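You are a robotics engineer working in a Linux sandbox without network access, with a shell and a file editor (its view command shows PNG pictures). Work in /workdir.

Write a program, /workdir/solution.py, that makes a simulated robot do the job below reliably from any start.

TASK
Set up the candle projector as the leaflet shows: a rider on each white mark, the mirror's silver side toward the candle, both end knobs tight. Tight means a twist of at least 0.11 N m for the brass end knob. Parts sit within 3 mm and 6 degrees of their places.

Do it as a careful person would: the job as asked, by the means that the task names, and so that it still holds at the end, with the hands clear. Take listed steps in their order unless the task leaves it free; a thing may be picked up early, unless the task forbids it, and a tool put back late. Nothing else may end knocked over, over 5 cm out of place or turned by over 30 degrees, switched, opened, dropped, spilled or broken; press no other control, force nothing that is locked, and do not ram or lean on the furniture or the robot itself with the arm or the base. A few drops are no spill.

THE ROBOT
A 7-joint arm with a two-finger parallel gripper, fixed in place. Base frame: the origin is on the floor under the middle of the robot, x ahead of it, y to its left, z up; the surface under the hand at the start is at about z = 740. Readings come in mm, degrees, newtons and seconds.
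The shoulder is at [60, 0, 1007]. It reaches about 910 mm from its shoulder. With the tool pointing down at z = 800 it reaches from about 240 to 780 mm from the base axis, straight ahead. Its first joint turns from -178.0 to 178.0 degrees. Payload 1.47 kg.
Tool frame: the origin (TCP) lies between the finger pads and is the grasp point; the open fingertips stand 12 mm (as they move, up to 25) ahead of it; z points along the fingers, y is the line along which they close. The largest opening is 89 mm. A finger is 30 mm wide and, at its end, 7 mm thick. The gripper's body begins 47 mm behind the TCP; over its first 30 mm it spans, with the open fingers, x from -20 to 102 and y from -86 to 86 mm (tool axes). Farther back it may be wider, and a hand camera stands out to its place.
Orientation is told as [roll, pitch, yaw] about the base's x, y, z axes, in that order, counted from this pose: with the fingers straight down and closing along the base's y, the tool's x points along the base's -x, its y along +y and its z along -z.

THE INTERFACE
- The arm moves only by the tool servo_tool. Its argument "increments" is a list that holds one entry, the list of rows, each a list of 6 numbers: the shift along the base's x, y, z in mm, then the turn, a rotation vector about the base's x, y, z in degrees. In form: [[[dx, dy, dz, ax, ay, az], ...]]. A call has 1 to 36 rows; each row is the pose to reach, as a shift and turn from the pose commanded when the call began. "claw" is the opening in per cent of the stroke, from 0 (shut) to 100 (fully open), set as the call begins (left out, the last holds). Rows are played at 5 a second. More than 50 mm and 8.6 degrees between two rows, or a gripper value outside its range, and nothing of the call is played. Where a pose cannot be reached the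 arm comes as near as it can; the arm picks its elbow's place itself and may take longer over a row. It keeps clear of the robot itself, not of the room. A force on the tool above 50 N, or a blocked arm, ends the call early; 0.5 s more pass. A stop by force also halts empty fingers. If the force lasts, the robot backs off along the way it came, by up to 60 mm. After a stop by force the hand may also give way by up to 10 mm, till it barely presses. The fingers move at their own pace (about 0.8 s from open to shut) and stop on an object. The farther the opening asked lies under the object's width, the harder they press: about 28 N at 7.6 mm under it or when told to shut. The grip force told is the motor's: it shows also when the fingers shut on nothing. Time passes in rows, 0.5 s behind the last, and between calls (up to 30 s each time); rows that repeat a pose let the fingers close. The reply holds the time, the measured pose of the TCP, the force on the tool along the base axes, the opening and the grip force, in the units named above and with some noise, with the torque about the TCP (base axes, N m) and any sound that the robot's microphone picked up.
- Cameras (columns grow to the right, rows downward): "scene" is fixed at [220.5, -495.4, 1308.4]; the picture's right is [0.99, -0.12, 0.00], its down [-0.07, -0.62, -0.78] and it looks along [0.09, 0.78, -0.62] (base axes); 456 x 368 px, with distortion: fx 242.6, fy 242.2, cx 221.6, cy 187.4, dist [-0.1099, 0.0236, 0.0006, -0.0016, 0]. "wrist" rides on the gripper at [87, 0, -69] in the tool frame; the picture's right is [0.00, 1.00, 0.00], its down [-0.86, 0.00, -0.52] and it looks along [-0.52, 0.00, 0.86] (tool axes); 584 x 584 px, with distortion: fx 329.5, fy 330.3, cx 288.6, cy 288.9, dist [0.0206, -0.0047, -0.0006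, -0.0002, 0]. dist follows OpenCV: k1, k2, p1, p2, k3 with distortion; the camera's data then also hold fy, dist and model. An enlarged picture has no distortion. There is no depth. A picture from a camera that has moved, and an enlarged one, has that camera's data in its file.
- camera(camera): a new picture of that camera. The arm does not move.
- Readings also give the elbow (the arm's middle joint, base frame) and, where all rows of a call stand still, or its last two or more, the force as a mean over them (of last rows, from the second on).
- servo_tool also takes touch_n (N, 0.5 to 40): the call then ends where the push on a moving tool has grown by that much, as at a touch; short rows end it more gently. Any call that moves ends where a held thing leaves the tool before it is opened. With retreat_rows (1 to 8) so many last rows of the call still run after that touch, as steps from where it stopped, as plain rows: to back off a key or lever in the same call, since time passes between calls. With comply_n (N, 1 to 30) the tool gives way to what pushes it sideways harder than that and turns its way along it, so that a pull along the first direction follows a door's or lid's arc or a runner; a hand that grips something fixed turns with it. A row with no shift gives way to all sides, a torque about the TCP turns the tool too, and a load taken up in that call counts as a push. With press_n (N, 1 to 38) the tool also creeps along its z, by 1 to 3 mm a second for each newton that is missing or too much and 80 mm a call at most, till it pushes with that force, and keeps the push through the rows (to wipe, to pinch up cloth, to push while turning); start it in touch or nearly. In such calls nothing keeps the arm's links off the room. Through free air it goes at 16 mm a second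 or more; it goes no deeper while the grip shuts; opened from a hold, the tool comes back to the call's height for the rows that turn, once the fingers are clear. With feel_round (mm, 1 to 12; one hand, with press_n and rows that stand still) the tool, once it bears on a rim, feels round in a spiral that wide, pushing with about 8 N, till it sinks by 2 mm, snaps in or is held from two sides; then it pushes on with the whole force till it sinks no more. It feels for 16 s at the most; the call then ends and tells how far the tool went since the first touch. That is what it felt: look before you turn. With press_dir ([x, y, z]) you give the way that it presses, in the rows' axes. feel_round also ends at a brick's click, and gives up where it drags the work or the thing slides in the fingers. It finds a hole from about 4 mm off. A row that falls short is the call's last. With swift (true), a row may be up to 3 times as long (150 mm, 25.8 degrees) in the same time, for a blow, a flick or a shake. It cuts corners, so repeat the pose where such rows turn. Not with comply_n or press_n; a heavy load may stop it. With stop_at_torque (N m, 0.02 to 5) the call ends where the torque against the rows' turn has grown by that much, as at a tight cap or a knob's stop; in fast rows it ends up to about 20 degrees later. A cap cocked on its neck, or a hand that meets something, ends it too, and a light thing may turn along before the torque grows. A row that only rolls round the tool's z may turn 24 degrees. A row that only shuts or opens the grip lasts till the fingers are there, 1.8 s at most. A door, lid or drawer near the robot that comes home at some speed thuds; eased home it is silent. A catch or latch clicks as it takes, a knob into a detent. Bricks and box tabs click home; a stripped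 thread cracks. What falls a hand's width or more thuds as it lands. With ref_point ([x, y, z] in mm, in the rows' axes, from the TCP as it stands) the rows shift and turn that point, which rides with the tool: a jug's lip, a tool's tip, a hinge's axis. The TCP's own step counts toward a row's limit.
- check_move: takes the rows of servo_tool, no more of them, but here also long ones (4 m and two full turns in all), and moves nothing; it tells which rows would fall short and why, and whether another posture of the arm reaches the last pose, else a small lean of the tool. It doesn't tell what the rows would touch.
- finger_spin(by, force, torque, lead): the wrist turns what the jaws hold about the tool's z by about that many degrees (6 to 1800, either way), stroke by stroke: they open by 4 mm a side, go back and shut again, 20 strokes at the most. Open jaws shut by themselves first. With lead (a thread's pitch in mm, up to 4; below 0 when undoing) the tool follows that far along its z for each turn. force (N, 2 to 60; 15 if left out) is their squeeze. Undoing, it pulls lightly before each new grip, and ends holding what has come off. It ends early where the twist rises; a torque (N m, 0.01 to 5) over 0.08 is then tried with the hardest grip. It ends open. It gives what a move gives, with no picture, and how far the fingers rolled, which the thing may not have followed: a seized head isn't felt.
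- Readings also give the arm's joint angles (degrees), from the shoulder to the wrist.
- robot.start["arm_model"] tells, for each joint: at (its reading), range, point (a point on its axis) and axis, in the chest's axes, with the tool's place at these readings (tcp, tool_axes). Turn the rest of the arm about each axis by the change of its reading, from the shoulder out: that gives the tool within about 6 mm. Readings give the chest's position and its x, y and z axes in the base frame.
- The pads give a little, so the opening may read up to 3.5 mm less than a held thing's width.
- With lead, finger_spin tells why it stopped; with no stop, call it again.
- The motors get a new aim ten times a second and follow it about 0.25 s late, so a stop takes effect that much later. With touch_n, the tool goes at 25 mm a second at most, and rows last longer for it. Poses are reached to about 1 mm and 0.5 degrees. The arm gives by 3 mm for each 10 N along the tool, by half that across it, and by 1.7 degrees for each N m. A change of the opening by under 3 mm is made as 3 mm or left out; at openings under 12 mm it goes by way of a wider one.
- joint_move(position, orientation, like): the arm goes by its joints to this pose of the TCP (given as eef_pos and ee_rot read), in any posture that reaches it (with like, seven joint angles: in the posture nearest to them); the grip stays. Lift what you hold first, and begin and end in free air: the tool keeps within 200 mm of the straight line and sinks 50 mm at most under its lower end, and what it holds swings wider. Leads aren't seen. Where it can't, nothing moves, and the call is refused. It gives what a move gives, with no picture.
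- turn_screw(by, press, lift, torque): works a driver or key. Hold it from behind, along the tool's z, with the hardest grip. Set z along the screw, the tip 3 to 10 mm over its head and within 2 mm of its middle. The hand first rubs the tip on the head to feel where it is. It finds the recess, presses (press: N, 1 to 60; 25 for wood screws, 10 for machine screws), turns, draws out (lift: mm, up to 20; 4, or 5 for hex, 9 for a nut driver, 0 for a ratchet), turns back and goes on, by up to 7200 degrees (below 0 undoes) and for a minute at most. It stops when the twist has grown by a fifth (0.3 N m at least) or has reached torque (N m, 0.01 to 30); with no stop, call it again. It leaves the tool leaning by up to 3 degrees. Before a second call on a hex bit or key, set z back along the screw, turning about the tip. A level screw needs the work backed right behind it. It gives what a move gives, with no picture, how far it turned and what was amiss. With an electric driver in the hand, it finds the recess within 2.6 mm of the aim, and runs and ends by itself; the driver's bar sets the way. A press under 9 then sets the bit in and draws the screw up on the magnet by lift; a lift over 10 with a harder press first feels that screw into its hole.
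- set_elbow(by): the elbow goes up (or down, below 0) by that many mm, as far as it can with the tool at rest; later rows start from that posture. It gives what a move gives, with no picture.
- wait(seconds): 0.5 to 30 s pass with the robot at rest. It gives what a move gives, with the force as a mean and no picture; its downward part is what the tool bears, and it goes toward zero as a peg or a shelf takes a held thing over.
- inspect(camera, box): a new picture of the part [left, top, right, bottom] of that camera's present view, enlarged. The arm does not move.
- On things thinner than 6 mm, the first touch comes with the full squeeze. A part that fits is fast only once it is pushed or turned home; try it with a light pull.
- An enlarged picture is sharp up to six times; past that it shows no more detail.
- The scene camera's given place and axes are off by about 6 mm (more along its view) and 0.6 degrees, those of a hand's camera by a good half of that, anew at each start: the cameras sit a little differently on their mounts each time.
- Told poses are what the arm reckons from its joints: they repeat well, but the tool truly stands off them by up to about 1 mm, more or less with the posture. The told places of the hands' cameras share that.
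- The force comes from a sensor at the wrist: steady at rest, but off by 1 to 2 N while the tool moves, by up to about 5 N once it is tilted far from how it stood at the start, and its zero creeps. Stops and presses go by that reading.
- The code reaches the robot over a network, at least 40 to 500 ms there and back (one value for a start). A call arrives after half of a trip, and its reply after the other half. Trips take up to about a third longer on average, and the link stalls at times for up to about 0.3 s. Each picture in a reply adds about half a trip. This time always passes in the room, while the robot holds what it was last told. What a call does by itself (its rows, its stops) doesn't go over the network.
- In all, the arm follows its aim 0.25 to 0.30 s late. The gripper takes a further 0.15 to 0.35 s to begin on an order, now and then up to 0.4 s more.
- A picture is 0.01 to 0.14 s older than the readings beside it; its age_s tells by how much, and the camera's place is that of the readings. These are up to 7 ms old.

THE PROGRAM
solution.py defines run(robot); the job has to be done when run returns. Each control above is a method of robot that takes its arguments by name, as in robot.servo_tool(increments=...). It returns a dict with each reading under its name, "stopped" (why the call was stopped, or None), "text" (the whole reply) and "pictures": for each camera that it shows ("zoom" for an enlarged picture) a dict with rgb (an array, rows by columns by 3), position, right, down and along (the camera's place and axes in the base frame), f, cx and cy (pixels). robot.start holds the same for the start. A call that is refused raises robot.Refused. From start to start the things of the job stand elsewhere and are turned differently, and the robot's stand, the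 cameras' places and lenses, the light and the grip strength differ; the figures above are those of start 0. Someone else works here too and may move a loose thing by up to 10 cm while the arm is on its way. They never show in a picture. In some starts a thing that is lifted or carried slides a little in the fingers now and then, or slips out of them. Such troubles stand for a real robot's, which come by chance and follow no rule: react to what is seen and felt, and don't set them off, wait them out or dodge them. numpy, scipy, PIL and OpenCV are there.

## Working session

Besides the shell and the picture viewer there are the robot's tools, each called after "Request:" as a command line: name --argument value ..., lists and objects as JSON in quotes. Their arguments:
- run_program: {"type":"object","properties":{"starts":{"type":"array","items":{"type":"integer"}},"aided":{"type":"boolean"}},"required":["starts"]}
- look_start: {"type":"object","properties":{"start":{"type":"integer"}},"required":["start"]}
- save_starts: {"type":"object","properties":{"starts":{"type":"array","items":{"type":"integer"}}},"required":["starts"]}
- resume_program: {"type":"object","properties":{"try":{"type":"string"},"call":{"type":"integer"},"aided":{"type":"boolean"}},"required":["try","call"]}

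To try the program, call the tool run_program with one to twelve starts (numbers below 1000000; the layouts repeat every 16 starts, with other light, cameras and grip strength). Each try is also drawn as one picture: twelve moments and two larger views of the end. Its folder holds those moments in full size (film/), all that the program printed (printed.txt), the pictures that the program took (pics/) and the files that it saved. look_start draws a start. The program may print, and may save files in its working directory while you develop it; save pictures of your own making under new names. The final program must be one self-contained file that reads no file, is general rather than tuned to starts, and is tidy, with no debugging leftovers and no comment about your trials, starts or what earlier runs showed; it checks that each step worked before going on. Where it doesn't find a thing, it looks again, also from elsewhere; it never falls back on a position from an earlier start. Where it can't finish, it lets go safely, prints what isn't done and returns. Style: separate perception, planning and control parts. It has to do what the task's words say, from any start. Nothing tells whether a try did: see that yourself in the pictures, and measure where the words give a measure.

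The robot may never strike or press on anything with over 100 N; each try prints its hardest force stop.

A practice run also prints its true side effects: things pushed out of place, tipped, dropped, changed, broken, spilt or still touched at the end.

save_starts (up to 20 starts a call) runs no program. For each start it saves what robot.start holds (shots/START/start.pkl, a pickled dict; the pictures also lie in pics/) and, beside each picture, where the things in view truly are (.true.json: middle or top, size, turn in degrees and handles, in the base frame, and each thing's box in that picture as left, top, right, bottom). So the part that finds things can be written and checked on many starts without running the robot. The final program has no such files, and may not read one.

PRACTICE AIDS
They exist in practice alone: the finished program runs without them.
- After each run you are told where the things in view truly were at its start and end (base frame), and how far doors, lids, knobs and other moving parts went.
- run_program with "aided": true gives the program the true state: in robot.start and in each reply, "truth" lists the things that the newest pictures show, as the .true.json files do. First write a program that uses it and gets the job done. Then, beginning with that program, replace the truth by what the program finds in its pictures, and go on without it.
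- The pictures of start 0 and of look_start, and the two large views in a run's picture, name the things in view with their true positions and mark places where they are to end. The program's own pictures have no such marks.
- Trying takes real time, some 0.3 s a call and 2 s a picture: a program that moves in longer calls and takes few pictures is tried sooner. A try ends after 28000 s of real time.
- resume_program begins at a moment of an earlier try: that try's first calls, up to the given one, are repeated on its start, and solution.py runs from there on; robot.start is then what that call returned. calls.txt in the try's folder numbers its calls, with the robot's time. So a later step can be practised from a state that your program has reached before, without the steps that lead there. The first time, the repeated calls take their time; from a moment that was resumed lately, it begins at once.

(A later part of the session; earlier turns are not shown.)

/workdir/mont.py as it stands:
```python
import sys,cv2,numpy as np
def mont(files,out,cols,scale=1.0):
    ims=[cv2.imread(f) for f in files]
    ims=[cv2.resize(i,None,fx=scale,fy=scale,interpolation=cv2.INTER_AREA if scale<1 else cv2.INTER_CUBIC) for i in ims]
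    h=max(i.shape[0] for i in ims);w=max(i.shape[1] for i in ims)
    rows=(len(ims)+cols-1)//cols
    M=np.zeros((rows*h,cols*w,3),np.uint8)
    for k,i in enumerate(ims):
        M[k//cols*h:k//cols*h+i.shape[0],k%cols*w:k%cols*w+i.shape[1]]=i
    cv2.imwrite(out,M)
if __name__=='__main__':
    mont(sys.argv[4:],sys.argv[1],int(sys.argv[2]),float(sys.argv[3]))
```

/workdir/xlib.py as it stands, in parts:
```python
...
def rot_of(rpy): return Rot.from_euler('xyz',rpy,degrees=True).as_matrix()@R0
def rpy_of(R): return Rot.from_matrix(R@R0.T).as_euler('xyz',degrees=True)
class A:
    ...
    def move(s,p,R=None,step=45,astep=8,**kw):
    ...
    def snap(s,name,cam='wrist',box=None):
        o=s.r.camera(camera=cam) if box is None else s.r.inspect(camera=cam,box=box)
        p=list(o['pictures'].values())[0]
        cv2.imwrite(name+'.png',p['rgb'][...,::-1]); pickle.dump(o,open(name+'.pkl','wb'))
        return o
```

```bash
cd /workdir; ls -R runs/003_start0; head -c 3500 runs/003_start0/printed.txt; cat runs/003_start0/calls.txt
```

```text
runs/003_start0:
calls.txt
film
film.png
leaf.pkl
leaf.png
leaf2.pkl
leaf2.png
leafz.pkl
leafz.png
pics
printed.txt
solution.py
top.pkl
top.png

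runs/003_start0/film:
00_0s.png
01_0s.png
02_0s.png
03_0s.png
04_0s.png
05_0s.png
06_5s.png
07_5s.png
08_5s.png
09_5s.png
10_5s.png
11_5s.png

runs/003_start0/pics:
000_scene.json
000_scene.png
000_wrist.json
000_wrist.png
002_wrist.json
002_wrist.png
004_wrist.json
004_wrist.png
006_wrist.json
006_wrist.png
007_zoom.json
007_zoom.png
time: 1.8
eef_pos: [429.3, 97.6, 1049.9]
ee_rot: [0.1, 0.1, 0.0]
wrist_force: [0.3, 0.0, -0.2]
wrist_torque: [-0.01, 0.04, 0.0]
grip_width: 88.7
gripper_force: 0.1
joint angles: [38.2, -20.2, -19.8, 122.2, -6.8, 77.0, -158.9]
elbow: [28.0, -48.0, 1299.1]
joints allow a turn about the tool's z of: [350.0, -20.0]
chest position: [0.1, 0.1, 1007.2]
chest axes: [[1.0, 0.0, 0.0], [0.0, 1.0, 0.0], [0.0, 0.0, 1.0]]
dict_keys(['stopped', 'text', 'time', 'eef_pos', 'ee_rot', 'wrist_force', 'wrist_torque', 'grip_width', 'gripper_force', 'joint angles', 'elbow', "joints allow a turn about the tool's z of", 'chest position', 'chest axes', 'truth', 'pictures']) dict_keys([])
taken
dict_keys(['stopped', 'text', 'taken', 'truth', 'pictures'])
time: 3.5
eef_pos: [599.6, 97.8, 1049.9]
ee_rot: [-0.1, -34.8, 0.1]
wrist_force: [0.0, -0.2, -0.2]
wrist_torque: [0.03, -0.04, 0.03]
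grip_width: 88.7
gripper_force: 0.2
joint angles: [33.6, -9.0, -21.3, 126.1, -20.4, 29.5, -153.6]
elbow: [73.1, -15.2, 1303.8]
joints allow a turn about the tool's z of: [340.0, -20.0]
chest position: [0.1, 0.1, 1007.2]
chest axes: [[1.0, 0.0, 0.0], [0.0, 1.0, 0.0], [0.0, 0.0, 1.0]]
time: 4.8
eef_pos: [639.0, 98.2, 1000.2]
ee_rot: [-0.3, -45.1, 0.3]
wrist_force: [-0.2, 0.2, -0.3]
wrist_torque: [-0.02, -0.08, 0.0]
grip_width: 88.7
gripper_force: 0.1
joint angles: [28.6, 1.2, -22.0, 129.0, -41.9, 6.7, -133.5]
elbow: [118.0, 9.1, 1299.1]
joints allow a turn about the tool's z of: [310.0, -40.0]
chest position: [0.1, 0.1, 1007.2]
chest axes: [[1.0, 0.0, 0.0], [0.0, 1.0, 0.0], [0.0, 0.0, 1.0]]
1.53 times; it has an f, cx and cy of its own
{'position': array([529.7,  99.6, 987.6]), 'right': array([-7.0e-04,  1.0e+00, -5.1e-03]), 'down': array([0.2363, 0.0051, 0.9717]), 'along': array([ 9.717e-01, -5.000e-04, -2.363e-01]), 'f': 504.3, 'cx': 286.7, 'cy': 287.0, 'age_s': 0.018, 'rgb': (584, 584, 3)}
[{'name': 'optical rail', 'centre': [608.0, 134.0, 762.0], 'size': [490.0, 110.0, 45.0], 'yaw': -90.0, 'tilt': 0, 'foot_top_z': [740.0, 785.0]}, {'name': 'rail rider', 'centre': [481.0, 498.0, 780.0], 'size': [40.0, 56.0, 32.0], 'yaw': -90.0, 'tilt': 0, 'foot_top_z': [764.0, 796.0]}, {'name': 'rail rider', 'centre': [481.0, 428.0, 780.0], 'size': [40.0, 56.0, 32.0], 'yaw': -90.0, 'tilt': 0, 'foot_top_z': [764.0, 796.0]}, {'name': 'rail rider', 'centre': [481.0, 358.0, 780.0], 'size': [40.0, 56.0, 32.0], 'yaw': -90.0, 'tilt': 0, 'foot_top_z': [764.0, 796.0]}, {'name': 'rail rider', 'centre': [481.0, 288.0, 780.0], 'size': [40.0, 56.0, 32.0], 'yaw': -90.0, 'tilt': 0, 'foot_top_z': [764.0, 796.0]}, {'name': 'rail rider', 'centre': [481.0, 218.0, 780.0], 'size': [40.0, 56.0, 32.0], 'yaw':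 -90.0, 'tilt': 0, 'foot_top_z': [764.0, 796.0]}, {'name': 'rail rider', 'centre': [481.0, 148.0, 780.0], 'size': [40.0, 56.0, 32.0], 'yaw': -90.0, 'tilt': 0, 'foot_top_z': [764.0, 796.0]}, {'name': 'brass candle holder', 'centre': [394.0, 263.0, 774.0], 'size': [32.0, 32.0, 52.0], 'yaw': -90.0, 'tilt': 0, 'foot_top_z': [748.0, 800.0]}, {'name': 'beeswax stub', 'centre': [367.0, 105.0, 761.0], 'size': [16.0, 16.0, 42.0], 'yaw': 80.0, 'tilt': 0, 'foot_top_z': [740.0, 782.0]}, {'name': 'slotted holder', 'centre': [333.0, 6.0, 766.0], 'size': [18.0, 58.0, 53.0], 'yaw': -29.0, 'tilt': 0, 'foot_top_z': [740.0, 793.0]}, {'name': 'blue-backed mirror', 'centre': [483.0, -207.0, 781.0], 'size': [8.0, 50.0, 68.0], 'yaw': -90.0, 'tilt': 0, 'foot_top_z': [747.0, 815.0]}, {'name': 'slotted holder', 'centre': [397.0, -47.0, 774.0]1 1.8 s servo_tool
2 1.9 s camera
3 3.5 s servo_tool
4 3.6 s camera
5 4.8 s servo_tool
6 4.9 s camera
7 5.0 s inspect
```

View /workdir/runs/003_start0/film.png

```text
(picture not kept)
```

```bash
cd /workdir; cat xlib.py > solution.py; cat >> solution.py <<'E'
def run(robot):
    a=A(robot)
    o=a.move([620,150,960],rot_of([0,-35,0]))
    a.snap('leaf')
    k=0
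    for y in (30,210):
        for x in (60,210,360):
            a.snap(f'z{k}',box=[x,y,x+200,y+200]); k+=1
E
```

```text
(no output)
```

Request:
run_program --starts '[0]'

```text
start 0: the program ran to its end; ended at 4 s after 8 calls; force stops 0; side effects: none; picture: runs/004_start0/film.png
truly, at the start (base frame, mm): optical rail middle [608.0, 134.0, 762.0], turned -90.0 degrees; rail rider middle [481.0, 498.0, 780.0], turned -90.0 degrees; rail rider middle [481.0, 428.0, 780.0], turned -90.0 degrees; rail rider middle [481.0, 358.0, 780.0], turned -90.0 degrees; rail rider middle [481.0, 288.0, 780.0], turned -90.0 degrees; rail rider middle [481.0, 218.0, 780.0], turned -90.0 degrees; rail rider middle [481.0, 148.0, 780.0], turned -90.0 degrees; brass candle holder middle [394.0, 263.0, 774.0], turned -90.0 degrees; beeswax stub middle [367.0, 105.0, 761.0], turned 80.0 degrees; slotted holder middle [333.0, 6.0, 766.0], turned -29.0 degrees; blue-backed mirror middle [483.0, -207.0, 781.0], turned -90.0 degrees; slotted holder middle [397.0, -47.0, 774.0], turned -90.0 degrees; green-framed condenser middle [483.0, 33.0, 781.0], turned -90.0 degrees; slotted holder middle [314.0, -108.0, 766.0], turned 98.0 degrees; arrow transparency middle [483.0, -287.0, 781.0], turned -90.0 degrees; slotted holder middle [397.0, -207.0, 774.0], turned -90.0 degrees
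truly, at the end (base frame, mm): optical rail middle [608.0, 134.0, 762.0], turned -90.0 degrees; rail rider middle [481.0, 498.0, 780.0], turned -90.0 degrees; rail rider middle [481.0, 428.0, 780.0], turned -90.0 degrees; rail rider middle [481.0, 358.0, 780.0], turned -90.0 degrees; rail rider middle [481.0, 288.0, 780.0], turned -90.0 degrees; rail rider middle [481.0, 218.0, 780.0], turned -90.0 degrees; rail rider middle [481.0, 148.0, 780.0], turned -90.0 degrees; brass candle holder middle [394.0, 263.0, 774.0], turned -90.0 degrees; beeswax stub middle [367.0, 105.0, 761.0], turned 80.0 degrees; slotted holder middle [333.0, 6.0, 766.0], turned -29.0 degrees; blue-backed mirror middle [483.0, -207.0, 781.0], turned -90.0 degrees; slotted holder middle [397.0, -47.0, 774.0], turned -90.0 degrees; green-framed condenser middle [483.0, 33.0, 781.0], turned -90.0 degrees; slotted holder middle [314.0, -108.0, 766.0], turned 98.0 degrees; arrow transparency middle [483.0, -287.0, 781.0], turned -90.0 degrees; slotted holder middle [397.0, -207.0, 774.0], turned -90.0 degrees
```

View /workdir/runs/003_start0/top.png

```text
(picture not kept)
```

```bash
cd /workdir; python3 - <<'E'
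import cv2,numpy as np
d='runs/004_start0/'
ims=[cv2.imread(d+f'z{k}.png')[::-1,::-1] for k in range(6)][::-1]
cv2.imwrite('tmp/m.png',np.vstack([np.hstack(ims[:3]),np.hstack(ims[3:])]))
cv2.imwrite('tmp/l.png',cv2.imread(d+'leaf.png')[::-1,::-1])
E
```

```text
(no output)
```

View /workdir/tmp/m.png

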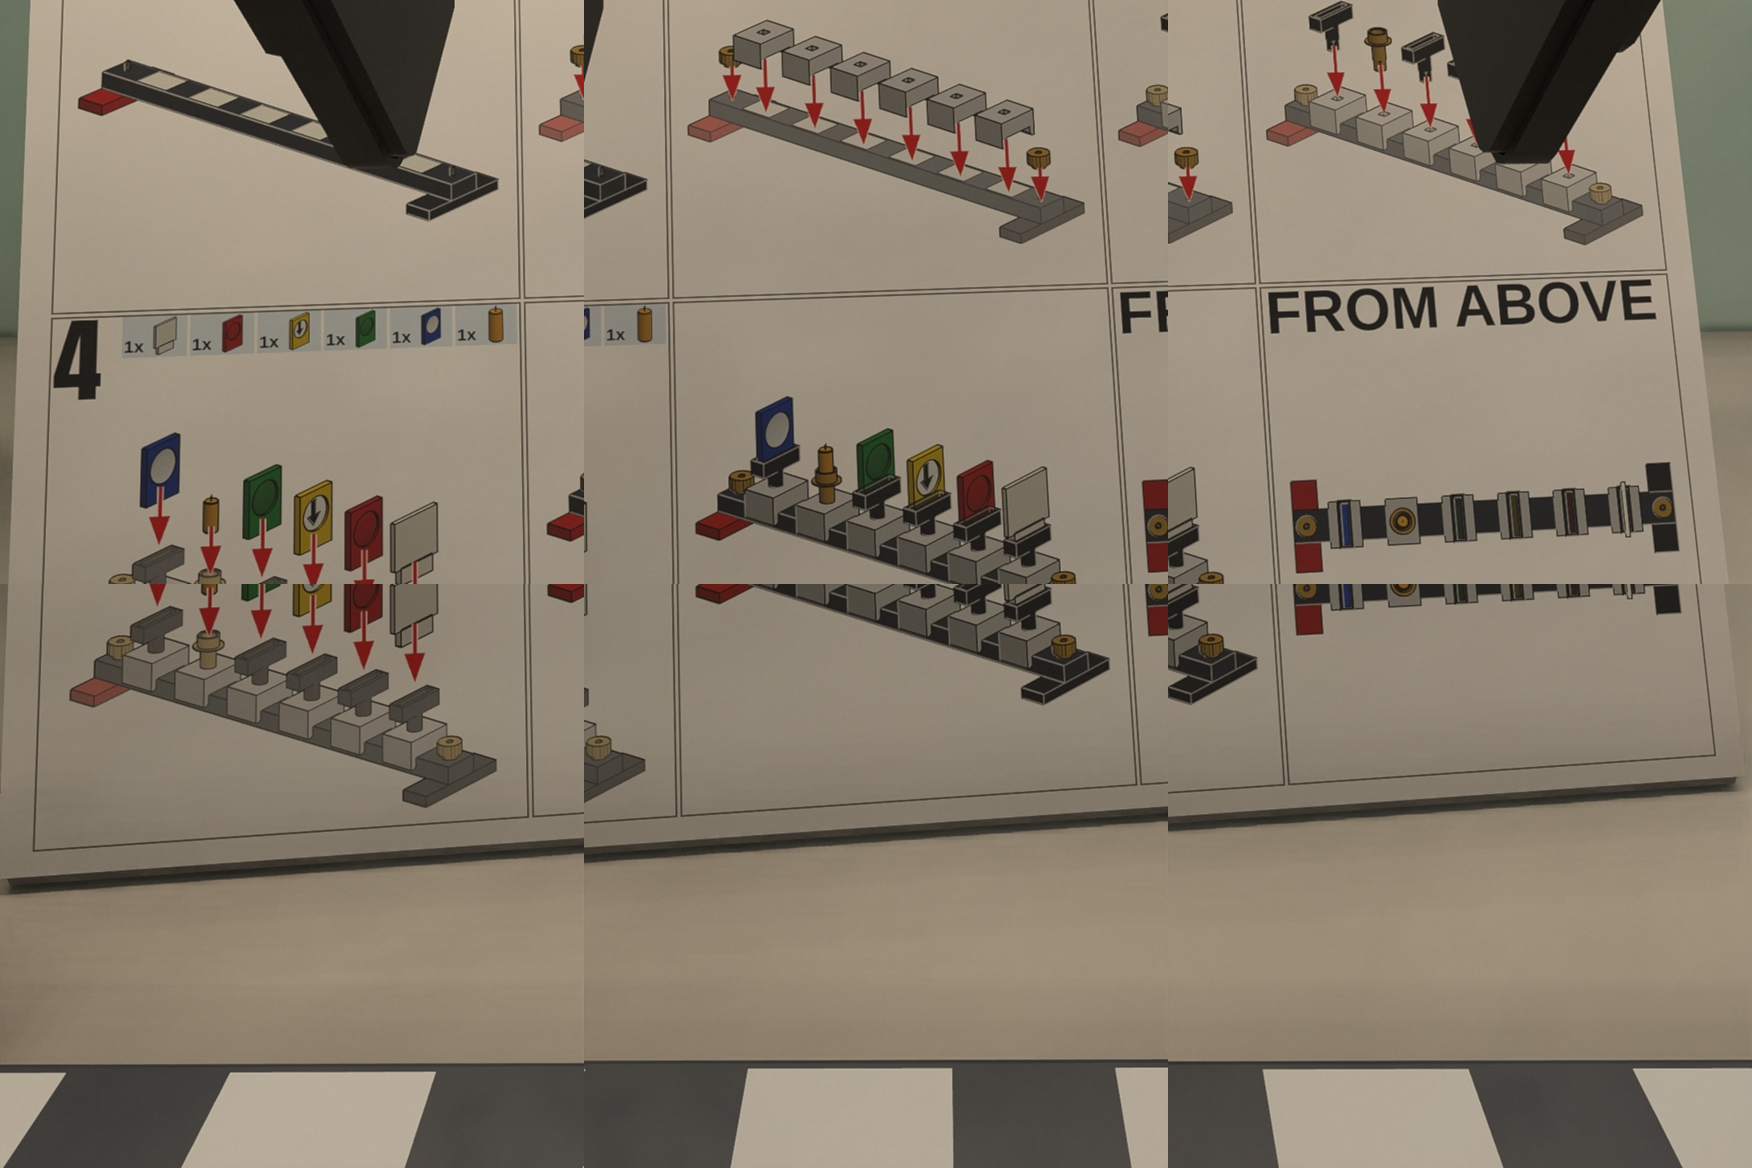

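```bash
cd /workdir; cat >> xlib.py <<'E'
CAMP=np.array([87.,0,-69]); CAMA=np.array([-0.518,0,0.855])
def aim(a,target,dist,yaw=0,pitch=0,roll=0,up=0):
    R=Rot.from_euler('z',yaw,degrees=True).as_matrix()@rot_of([roll,pitch,0])
    al=CAMA+up*np.array([0.855,0,0.518]); al/=np.linalg.norm(al)
    p=np.array(target)-R@(CAMP+al*dist)
    return p,R
def zoom_at(a,name,P,half):
    o=a.r.camera(camera='wrist') if not hasattr(a,'cm') else None
    if o is not None:
        c=o['pictures']['wrist']; a.cm=(a.R.T@(c['position']-a.p),a.R.T@np.array([c['right'],c['down'],c['along']]).T,c['f'],c['cx'],c['cy'])
    t,Rc,f,cx,cy=a.cm
    q=(a.R@Rc).T@(np.array(P)-a.p-a.R@t); u=cx+f*q[0]/q[2]; v=cy+f*q[1]/q[2]; h=f*half/q[2]
    return a.snap(name,box=[int(max(0,u-h)),int(max(0,v-h)),int(min(584,u+h)),int(min(584,v+h))])
E
cat xlib.py > solution.py; cat >> solution.py <<'E'
def run(robot):
    a=A(robot)
    T={'rider':([481,218,780],50),'cup':([394,263,774],40),'knob':([394,380,772],25),'candle':([367,105,761],35),'holder':([333,6,766],45),
       'holderT':([397,-47,780],45),'green':([483,33,790],50),'red':([483,-47,790],50),'screen':([483,-127,790],55),'mirror':([483,-207,790],50),'arrow':([483,-287,790],50),
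       'studR':([608,364,775],60),'studB':([608,-96,775],60)}
    for n,(P,h) in T.items():
        for k,(yaw,pitch) in enumerate([(0,25),(50,-25),(-50,-25)]):
            p,R=aim(a,P,260,yaw,pitch)
            a.move([*a.p[:2],max(a.p[2],930)]); a.move([*p[:2],max(p[2],930)],R); a.move(p,R); robot.wait(seconds=0.5)
            zoom_at(a,f'{n}{k}',P,h)
E
```

```text
(no output)
```

Request:
run_program --starts '[0]'

```text
start 0: the program ran to its end; ended at 218 s after 196 calls; force stops 0; side effects: none; picture: runs/005_start0/film.png
truly, at the start (base frame, mm): optical rail middle [608.0, 134.0, 762.0], turned -90.0 degrees; rail rider middle [481.0, 498.0, 780.0], turned -90.0 degrees; rail rider middle [481.0, 428.0, 780.0], turned -90.0 degrees; rail rider middle [481.0, 358.0, 780.0], turned -90.0 degrees; rail rider middle [481.0, 288.0, 780.0], turned -90.0 degrees; rail rider middle [481.0, 218.0, 780.0], turned -90.0 degrees; rail rider middle [481.0, 148.0, 780.0], turned -90.0 degrees; brass candle holder middle [394.0, 263.0, 774.0], turned -90.0 degrees; beeswax stub middle [367.0, 105.0, 761.0], turned 80.0 degrees; slotted holder middle [333.0, 6.0, 766.0], turned -29.0 degrees; blue-backed mirror middle [483.0, -207.0, 781.0], turned -90.0 degrees; slotted holder middle [397.0, -47.0, 774.0], turned -90.0 degrees; green-framed condenser middle [483.0, 33.0, 781.0], turned -90.0 degrees; slotted holder middle [314.0, -108.0, 766.0], turned 98.0 degrees; arrow transparency middle [483.0, -287.0, 781.0], turned -90.0 degrees; slotted holder middle [397.0, -207.0, 774.0], turned -90.0 degrees
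truly, at the end (base frame, mm): optical rail middle [608.0, 134.0, 762.0], turned -90.0 degrees; rail rider middle [481.0, 498.0, 780.0], turned -90.0 degrees; rail rider middle [481.0, 428.0, 780.0], turned -90.0 degrees; rail rider middle [481.0, 358.0, 780.0], turned -90.0 degrees; rail rider middle [481.0, 288.0, 780.0], turned -90.0 degrees; rail rider middle [481.0, 218.0, 780.0], turned -90.0 degrees; rail rider middle [481.0, 148.0, 780.0], turned -90.0 degrees; brass candle holder middle [394.0, 263.0, 774.0], turned -90.0 degrees; beeswax stub middle [367.0, 105.0, 761.0], turned 80.0 degrees; slotted holder middle [333.0, 6.0, 766.0], turned -29.0 degrees; blue-backed mirror middle [483.0, -207.0, 781.0], turned -90.0 degrees; slotted holder middle [397.0, -47.0, 774.0], turned -90.0 degrees; green-framed condenser middle [483.0, 33.0, 781.0], turned -90.0 degrees; slotted holder middle [314.0, -108.0, 766.0], turned 98.0 degrees; arrow transparency middle [483.0, -287.0, 781.0], turned -90.0 degrees; slotted holder middle [397.0, -207.0, 774.0], turned -90.0 degrees
```

```bash
cd /workdir; d=runs/005_start0; python3 mont.py tmp/m1.png 3 0.8 $d/{rider,cup,knob}?.png; python3 mont.py tmp/m2.png 3 0.8 $d/{holder,holderT,candle}?.png;  python3 mont.py tmp/m3.png 5 0.6 $d/{green,red,screen,mirror,arrow}0.png $d/{green,red,screen,mirror,arrow}1.png $d/{green,red,screen,mirror,arrow}2.png;  python3 mont.py tmp/m4.png 3 0.8 $d/stud??.png
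```

```text
(no output)
```

View /workdir/tmp/m1.png

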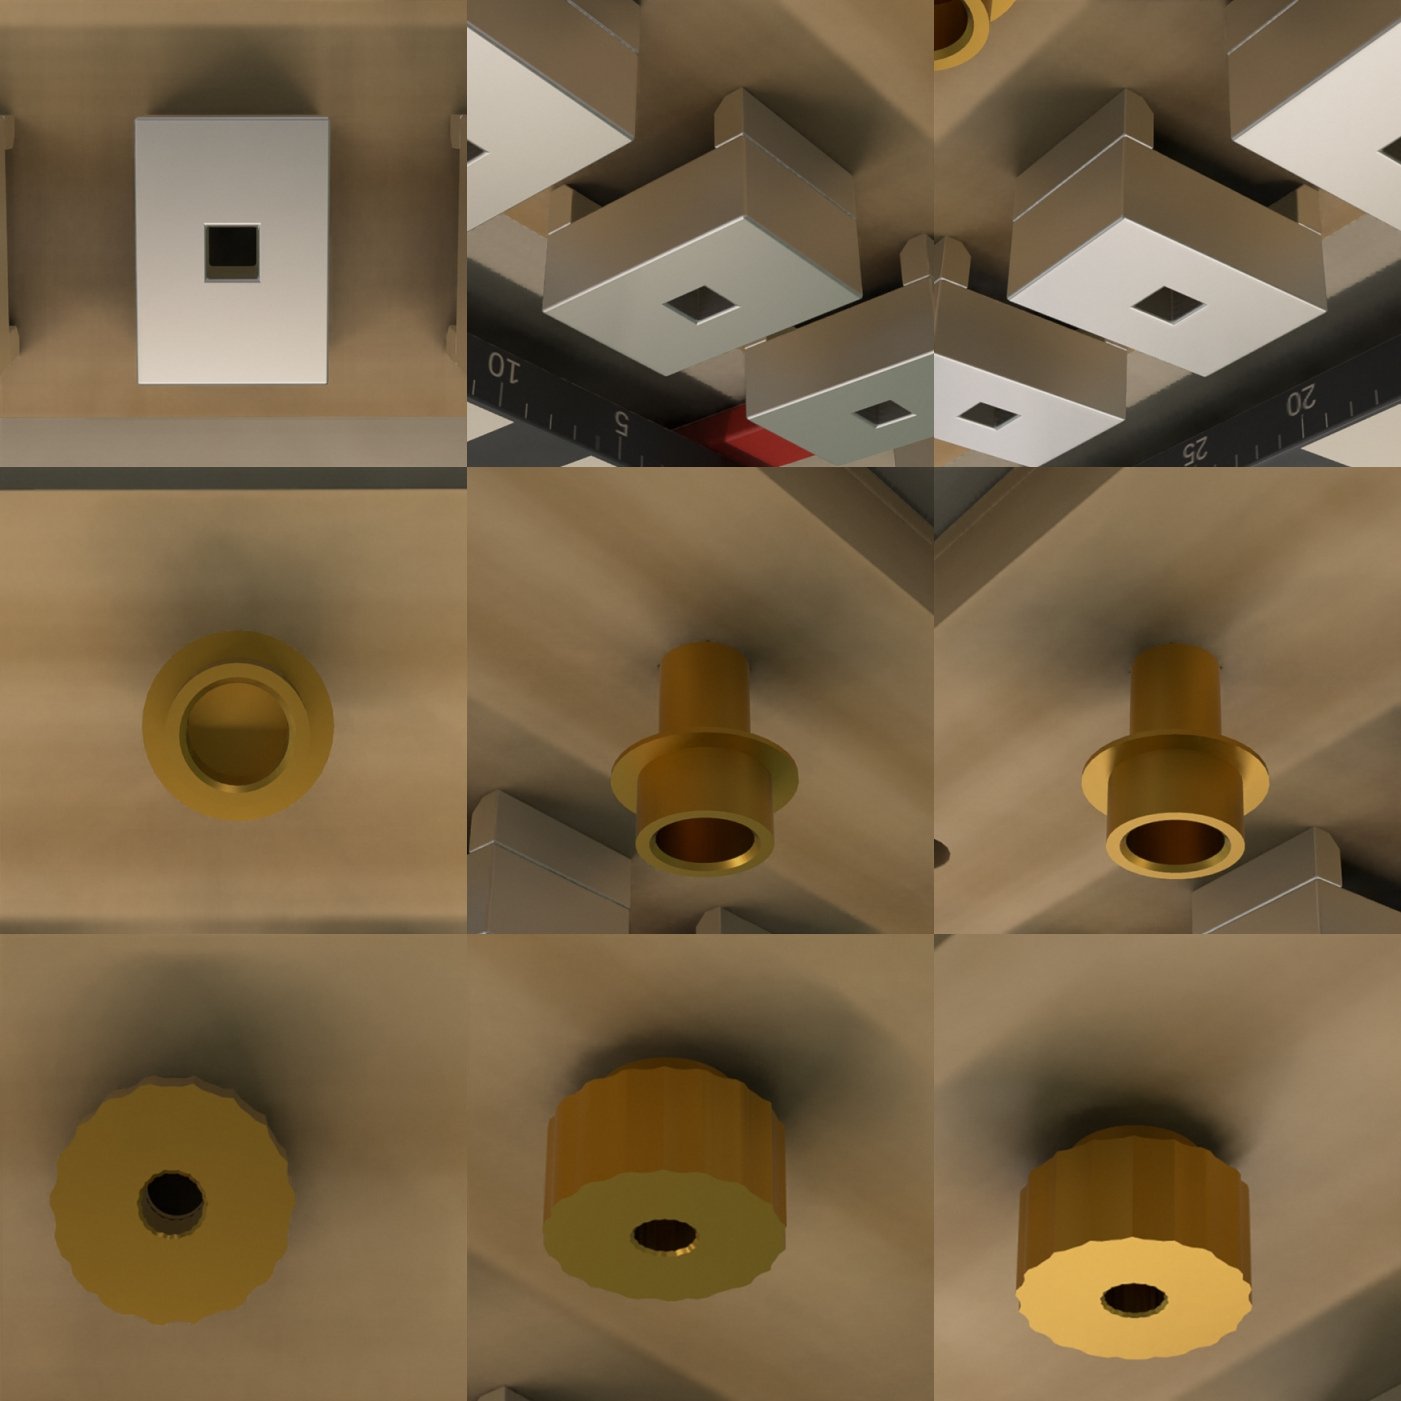

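View /workdir/tmp/m2.png

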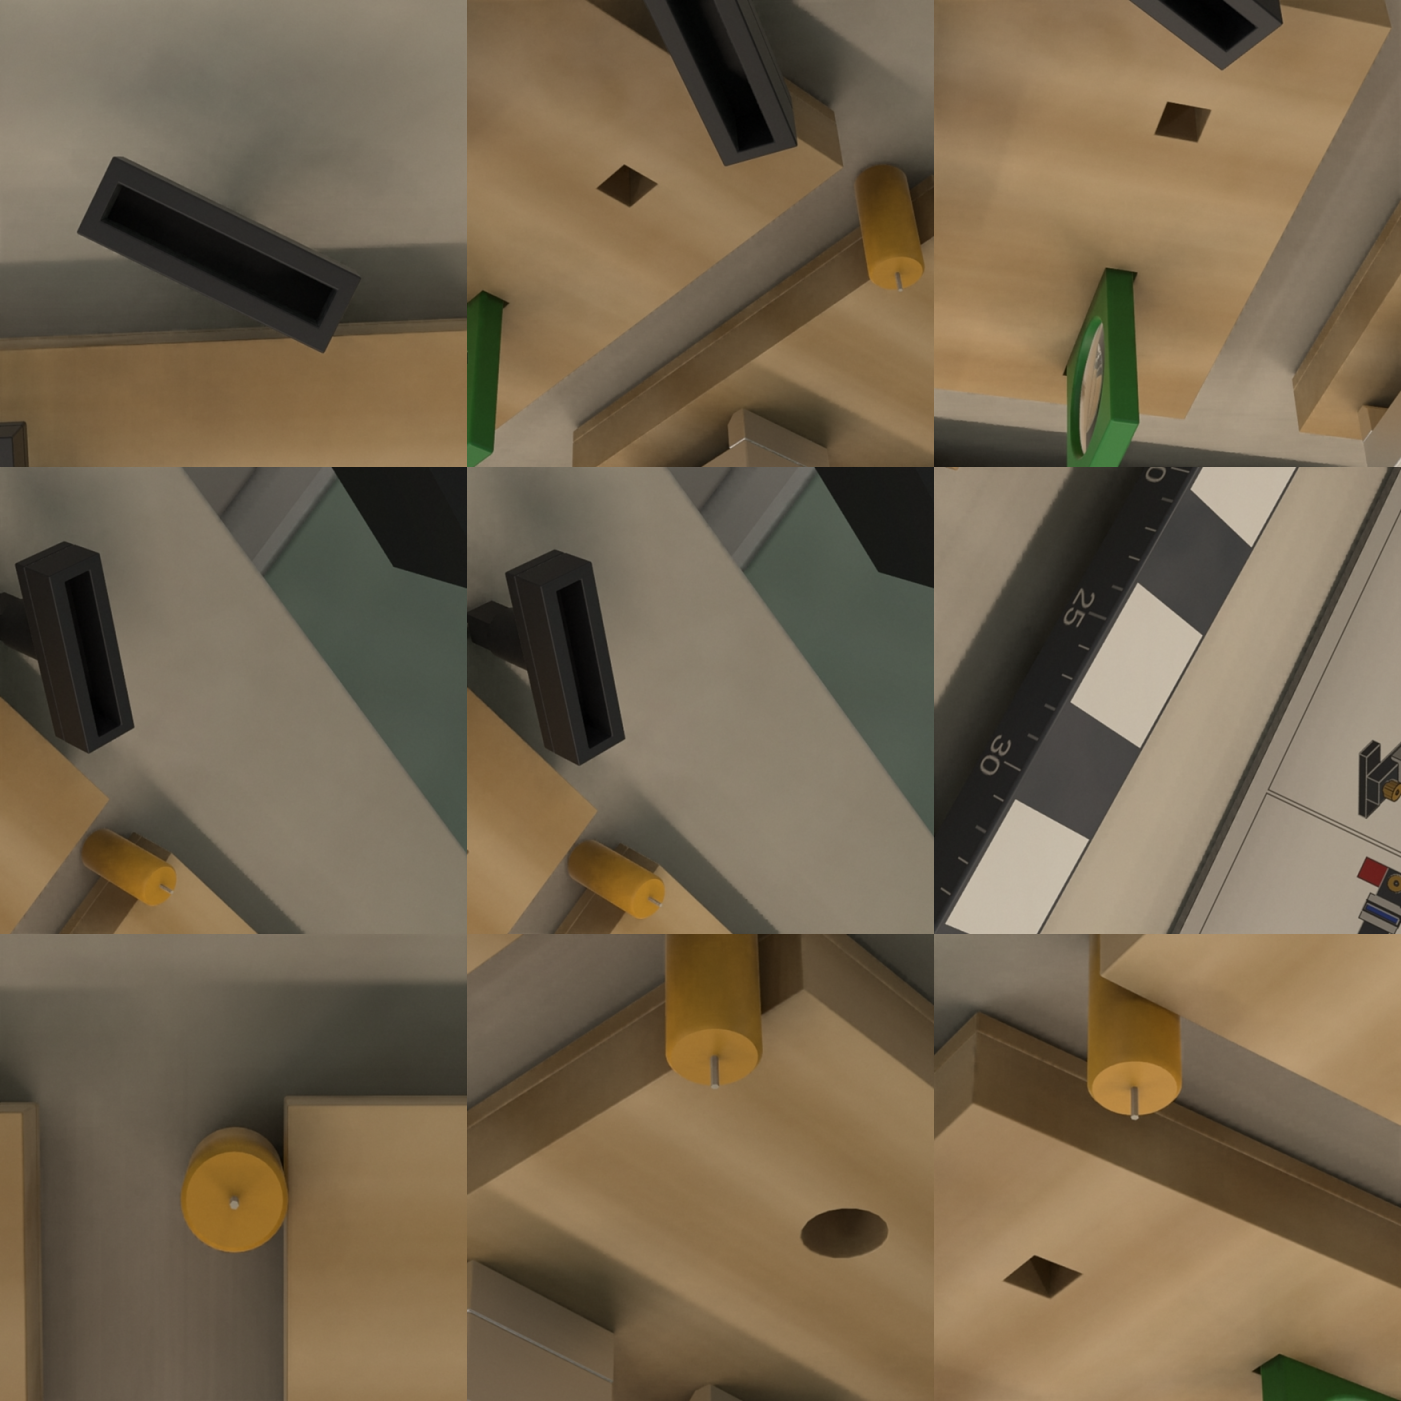

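View /workdir/tmp/m3.png

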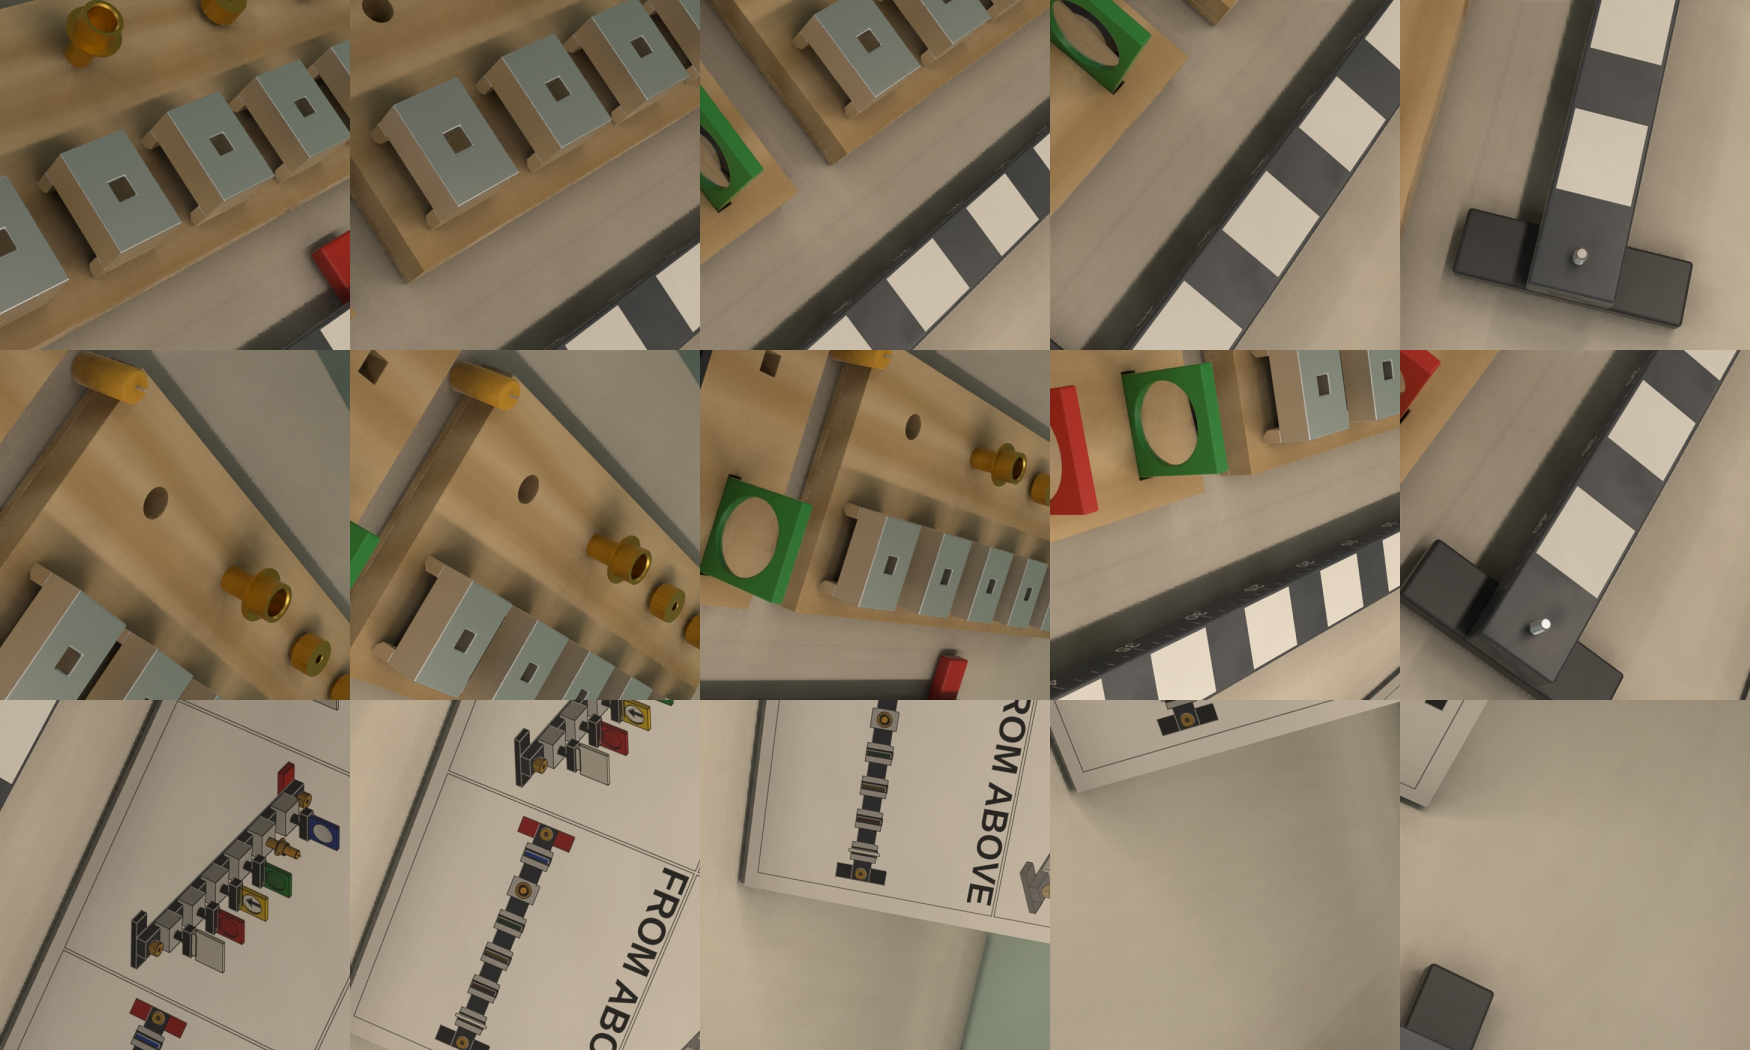

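View /workdir/tmp/m4.png

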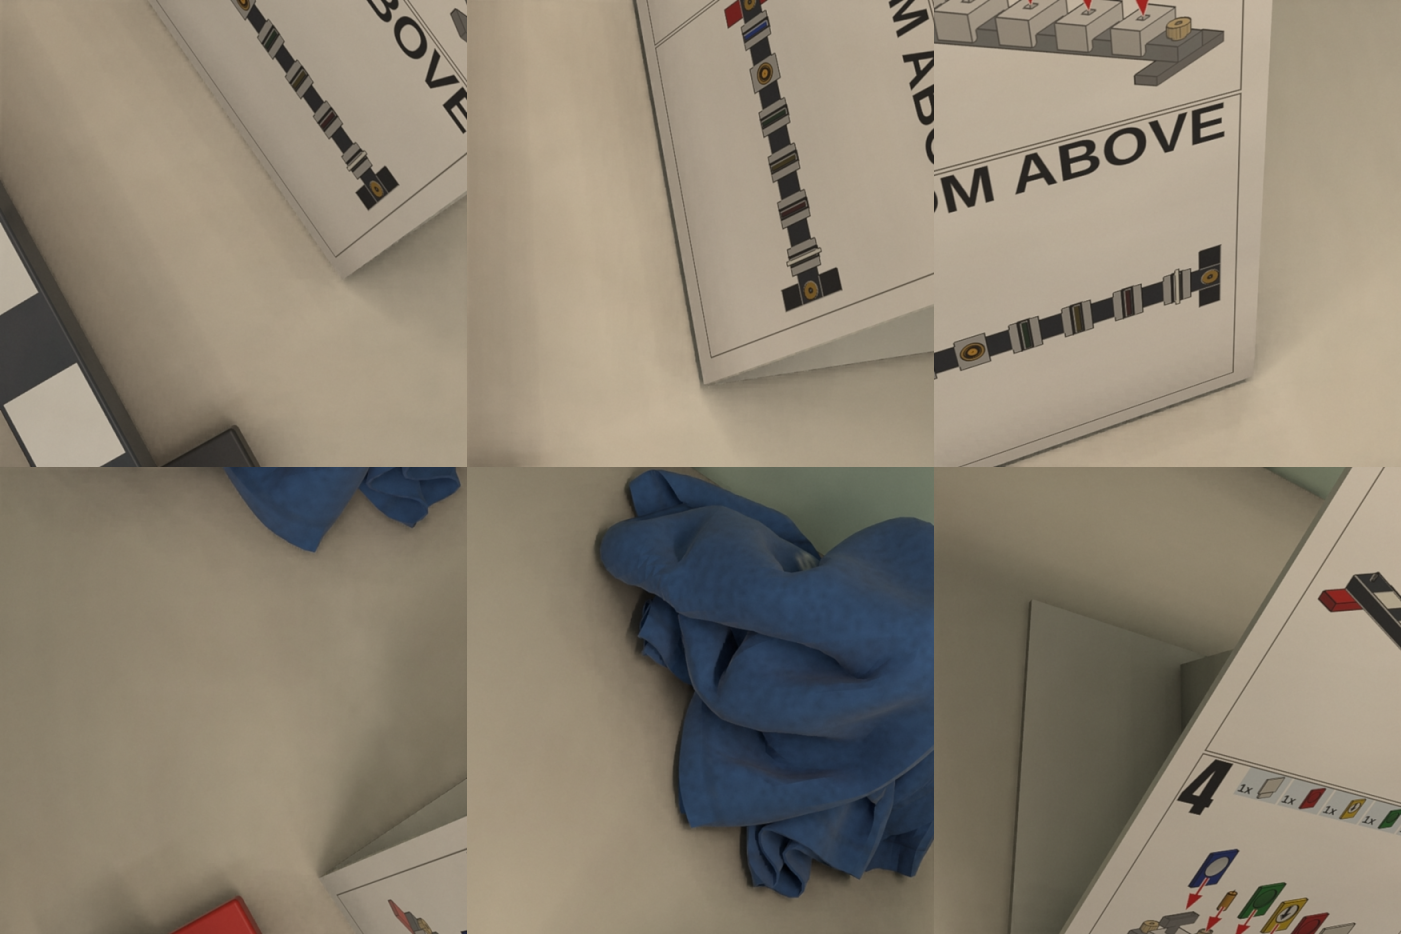

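```bash
cd /workdir; cat > tmp/ex.py <<'E'
def run(robot):
    a=A(robot)
    def mv(*x,**k):
        o=a.move(*x,**k); print('cmd',a.p.round(1),rpy_of(a.R).round(1)); print(o['text'].split('chest')[0].replace('\n',' | '), o['stopped'])
        o=robot.wait(seconds=0.5); print('   after',o['eef_pos'],o['ee_rot'])
        o=robot.wait(seconds=1); print('   after',o['eef_pos'],o['ee_rot'])
    mv([400,0,950],rot_of([0,0,0]))
    print(robot.check_move(increments=[[[0,0,0,0,0,50]]]))
    mv([400,0,950],rot_of([0,0,50]))
    o=robot.servo_tool(increments=[[[0,0,0,0,0,0]]]); print(o['text'])
    o=robot.servo_tool(increments=[[[0,0,0,0,0,-8]]]); print(o['text'])
    a.p=np.array(o['eef_pos']); a.R=rot_of(o['ee_rot'])
    mv([400,0,950],rot_of([0,0,-90]))
    mv([400,0,950],rot_of([0,0,-180]))
    mv([480,-280,900],rot_of([0,0,-180]))
    mv([480,-280,900],rot_of([0,0,-90]))
    mv([480,-280,900],rot_of([0,0,0]))
    o=robot.set_elbow(by=-50); print(o['text'])
E
cat xlib.py tmp/ex.py > solution.py
```

```text
(no output)
```

Request:
run_program --starts '[0]'

```text
start 0: the program ran to its end; ended at 43 s after 25 calls; force stops 0; side effects: none; picture: runs/006_start0/film.png
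truly, at the start (base frame, mm): optical rail middle [608.0, 134.0, 762.0], turned -90.0 degrees; rail rider middle [481.0, 498.0, 780.0], turned -90.0 degrees; rail rider middle [481.0, 428.0, 780.0], turned -90.0 degrees; rail rider middle [481.0, 358.0, 780.0], turned -90.0 degrees; rail rider middle [481.0, 288.0, 780.0], turned -90.0 degrees; rail rider middle [481.0, 218.0, 780.0], turned -90.0 degrees; rail rider middle [481.0, 148.0, 780.0], turned -90.0 degrees; brass candle holder middle [394.0, 263.0, 774.0], turned -90.0 degrees; beeswax stub middle [367.0, 105.0, 761.0], turned 80.0 degrees; slotted holder middle [333.0, 6.0, 766.0], turned -29.0 degrees; blue-backed mirror middle [483.0, -207.0, 781.0], turned -90.0 degrees; slotted holder middle [397.0, -47.0, 774.0], turned -90.0 degrees; green-framed condenser middle [483.0, 33.0, 781.0], turned -90.0 degrees; slotted holder middle [314.0, -108.0, 766.0], turned 98.0 degrees; arrow transparency middle [483.0, -287.0, 781.0], turned -90.0 degrees; slotted holder middle [397.0, -207.0, 774.0], turned -90.0 degrees
truly, at the end (base frame, mm): optical rail middle [608.0, 134.0, 762.0], turned -90.0 degrees; rail rider middle [481.0, 498.0, 780.0], turned -90.0 degrees; rail rider middle [481.0, 428.0, 780.0], turned -90.0 degrees; rail rider middle [481.0, 358.0, 780.0], turned -90.0 degrees; rail rider middle [481.0, 288.0, 780.0], turned -90.0 degrees; rail rider middle [481.0, 218.0, 780.0], turned -90.0 degrees; rail rider middle [481.0, 148.0, 780.0], turned -90.0 degrees; brass candle holder middle [394.0, 263.0, 774.0], turned -90.0 degrees; blue-backed mirror middle [483.0, -207.0, 781.0], turned -90.0 degrees; green-framed condenser middle [483.0, 33.0, 781.0], turned -90.0 degrees; arrow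 transparency middle [483.0, -287.0, 781.0], turned -90.0 degrees; slotted holder middle [397.0, -207.0, 774.0], turned -90.0 degrees; slotted holder middle [343.0, -263.0, 766.0], turned -30.0 degrees; white target middle [483.0, -127.0, 785.0], turned -90.0 degrees; brass end knob middle [394.0, 453.0, 773.0], turned -90.0 degrees; brass end knob middle [394.0, 373.0, 773.0], turned -90.0 degrees
, -49.5] | elbow: [43.1, -232.2, 1193.2] | joints allow a turn about the tool's z of: [260.0, -140.0] |  None
   after [399.8, 0.1, 949.4] [-0.2, -0.2, -89.7]
   after [399.7, 0.1, 949.3] [-0.2, -0.2, -89.7]
cmd [400.   0. 950.] [   0.    0. -180.]
time: 22.0 | eef_pos: [400.0, 0.2, 949.5] | ee_rot: [0.2, -0.2, -179.9] | wrist_force: [0.0, -0.1, -0.1] | wrist_torque: [0.01, 0.01, 0.0] | grip_width: 88.7 | gripper_force: 0.0 | joint angles: [57.8, -39.2, -49.8, 141.5, -31.2, 69.6, 27.2] | elbow: [9.0, -155.9, 1255.9] | joints allow a turn about the tool's z of: [170.0, -230.0] |  None
   after [400.1, 0.3, 949.9] [0.2, -0.2, -179.7]
   after [400.1, 0.3, 949.9] [0.2, -0.2, -179.7]
cmd [ 480. -280.  900.] [   0.    0. -180.]
time: 27.3 | eef_pos: [479.9, -278.7, 899.4] | ee_rot: [0.2, -0.2, -179.7] | wrist_force: [-0.1, -0.3, -0.1] | wrist_torque: [0.05, -0.02, 0.0] | grip_width: 88.7 | gripper_force: 0.0 | joint angles: [78.2, -39.4, -99.2, 112.7, -43.1, 67.1, -3.9] | elbow: [71.0, -199.2, 1228.0] | joints allow a turn about the tool's z of: [200.0, -180.0] |  None
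   after [481.0, -278.8, 899.2] [0.2, -0.2, -179.7]
   after [481.0, -278.8, 899.3] [0.2, -0.2, -179.7]
cmd [ 480. -280.  900.] [  0.   0. -90.]
time: 33.7 | eef_pos: [480.4, -279.2, 899.0] | ee_rot: [0.2, 0.0, -90.0] | wrist_force: [-0.2, -0.1, -0.1] | wrist_torque: [0.01, -0.03, 0.0] | grip_width: 88.7 | gripper_force: 0.0 | joint angles: [76.8, -54.4, -90.4, 111.1, -56.3, 77.4, -86.0] | elbow: [56.8, -244.2, 1177.0] | joints allow a turn about the tool's z of: [290.0, -90.0] |  None
   after [480.4, -279.2, 899.1] [0.2, 0.0, -90.0]
   after [480.4, -279.2, 899.1] [0.2, 0.0, -90.0]
cmd [ 480. -280.  900.] [0. 0. 0.]
time: 39.3 | eef_pos: [480.3, -279.4, 899.1] | ee_rot: [0.2, 0.1, 0.3] | wrist_force: [0.1, 0.0, -0.1] | wrist_torque: [0.01, 0.01, 0.0] | grip_width: 88.7 | gripper_force: 0.0 | joint angles: [78.0, -66.6, -83.9, 109.6, -65.8, 87.8, -171.9] | elbow: [56.2, -271.9, 1128.0] | joints allow a turn about the tool's z of: [360.0, 0.0] |  None
   after [480.1, -279.5, 899.0] [0.1, 0.2, 0.2]
   after [480.1, -279.5, 899.0] [0.1, 0.2, 0.2]
time: 43.0
eef_pos: [480.1, -279.5, 899.2]
ee_rot: [0.2, 0.1, 0.1]
wrist_force: [0.0, 0.1, -0.1]
wrist_torque: [-0.02, 0.0, 0.0]
grip_width: 88.7
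gripper_force: 0.0
joint angles: [80.3, -79.0, -76.8, 108.9, -75.0, 98.7, -168.5]
elbow: [62.0, -290.0, 1074.9]
chest position: [0.1, 0.1, 1007.2]
chest axes: [[1.0, 0.0, 0.0], [0.0, 1.0, 0.0], [0.0, 0.0, 1.0]]
```

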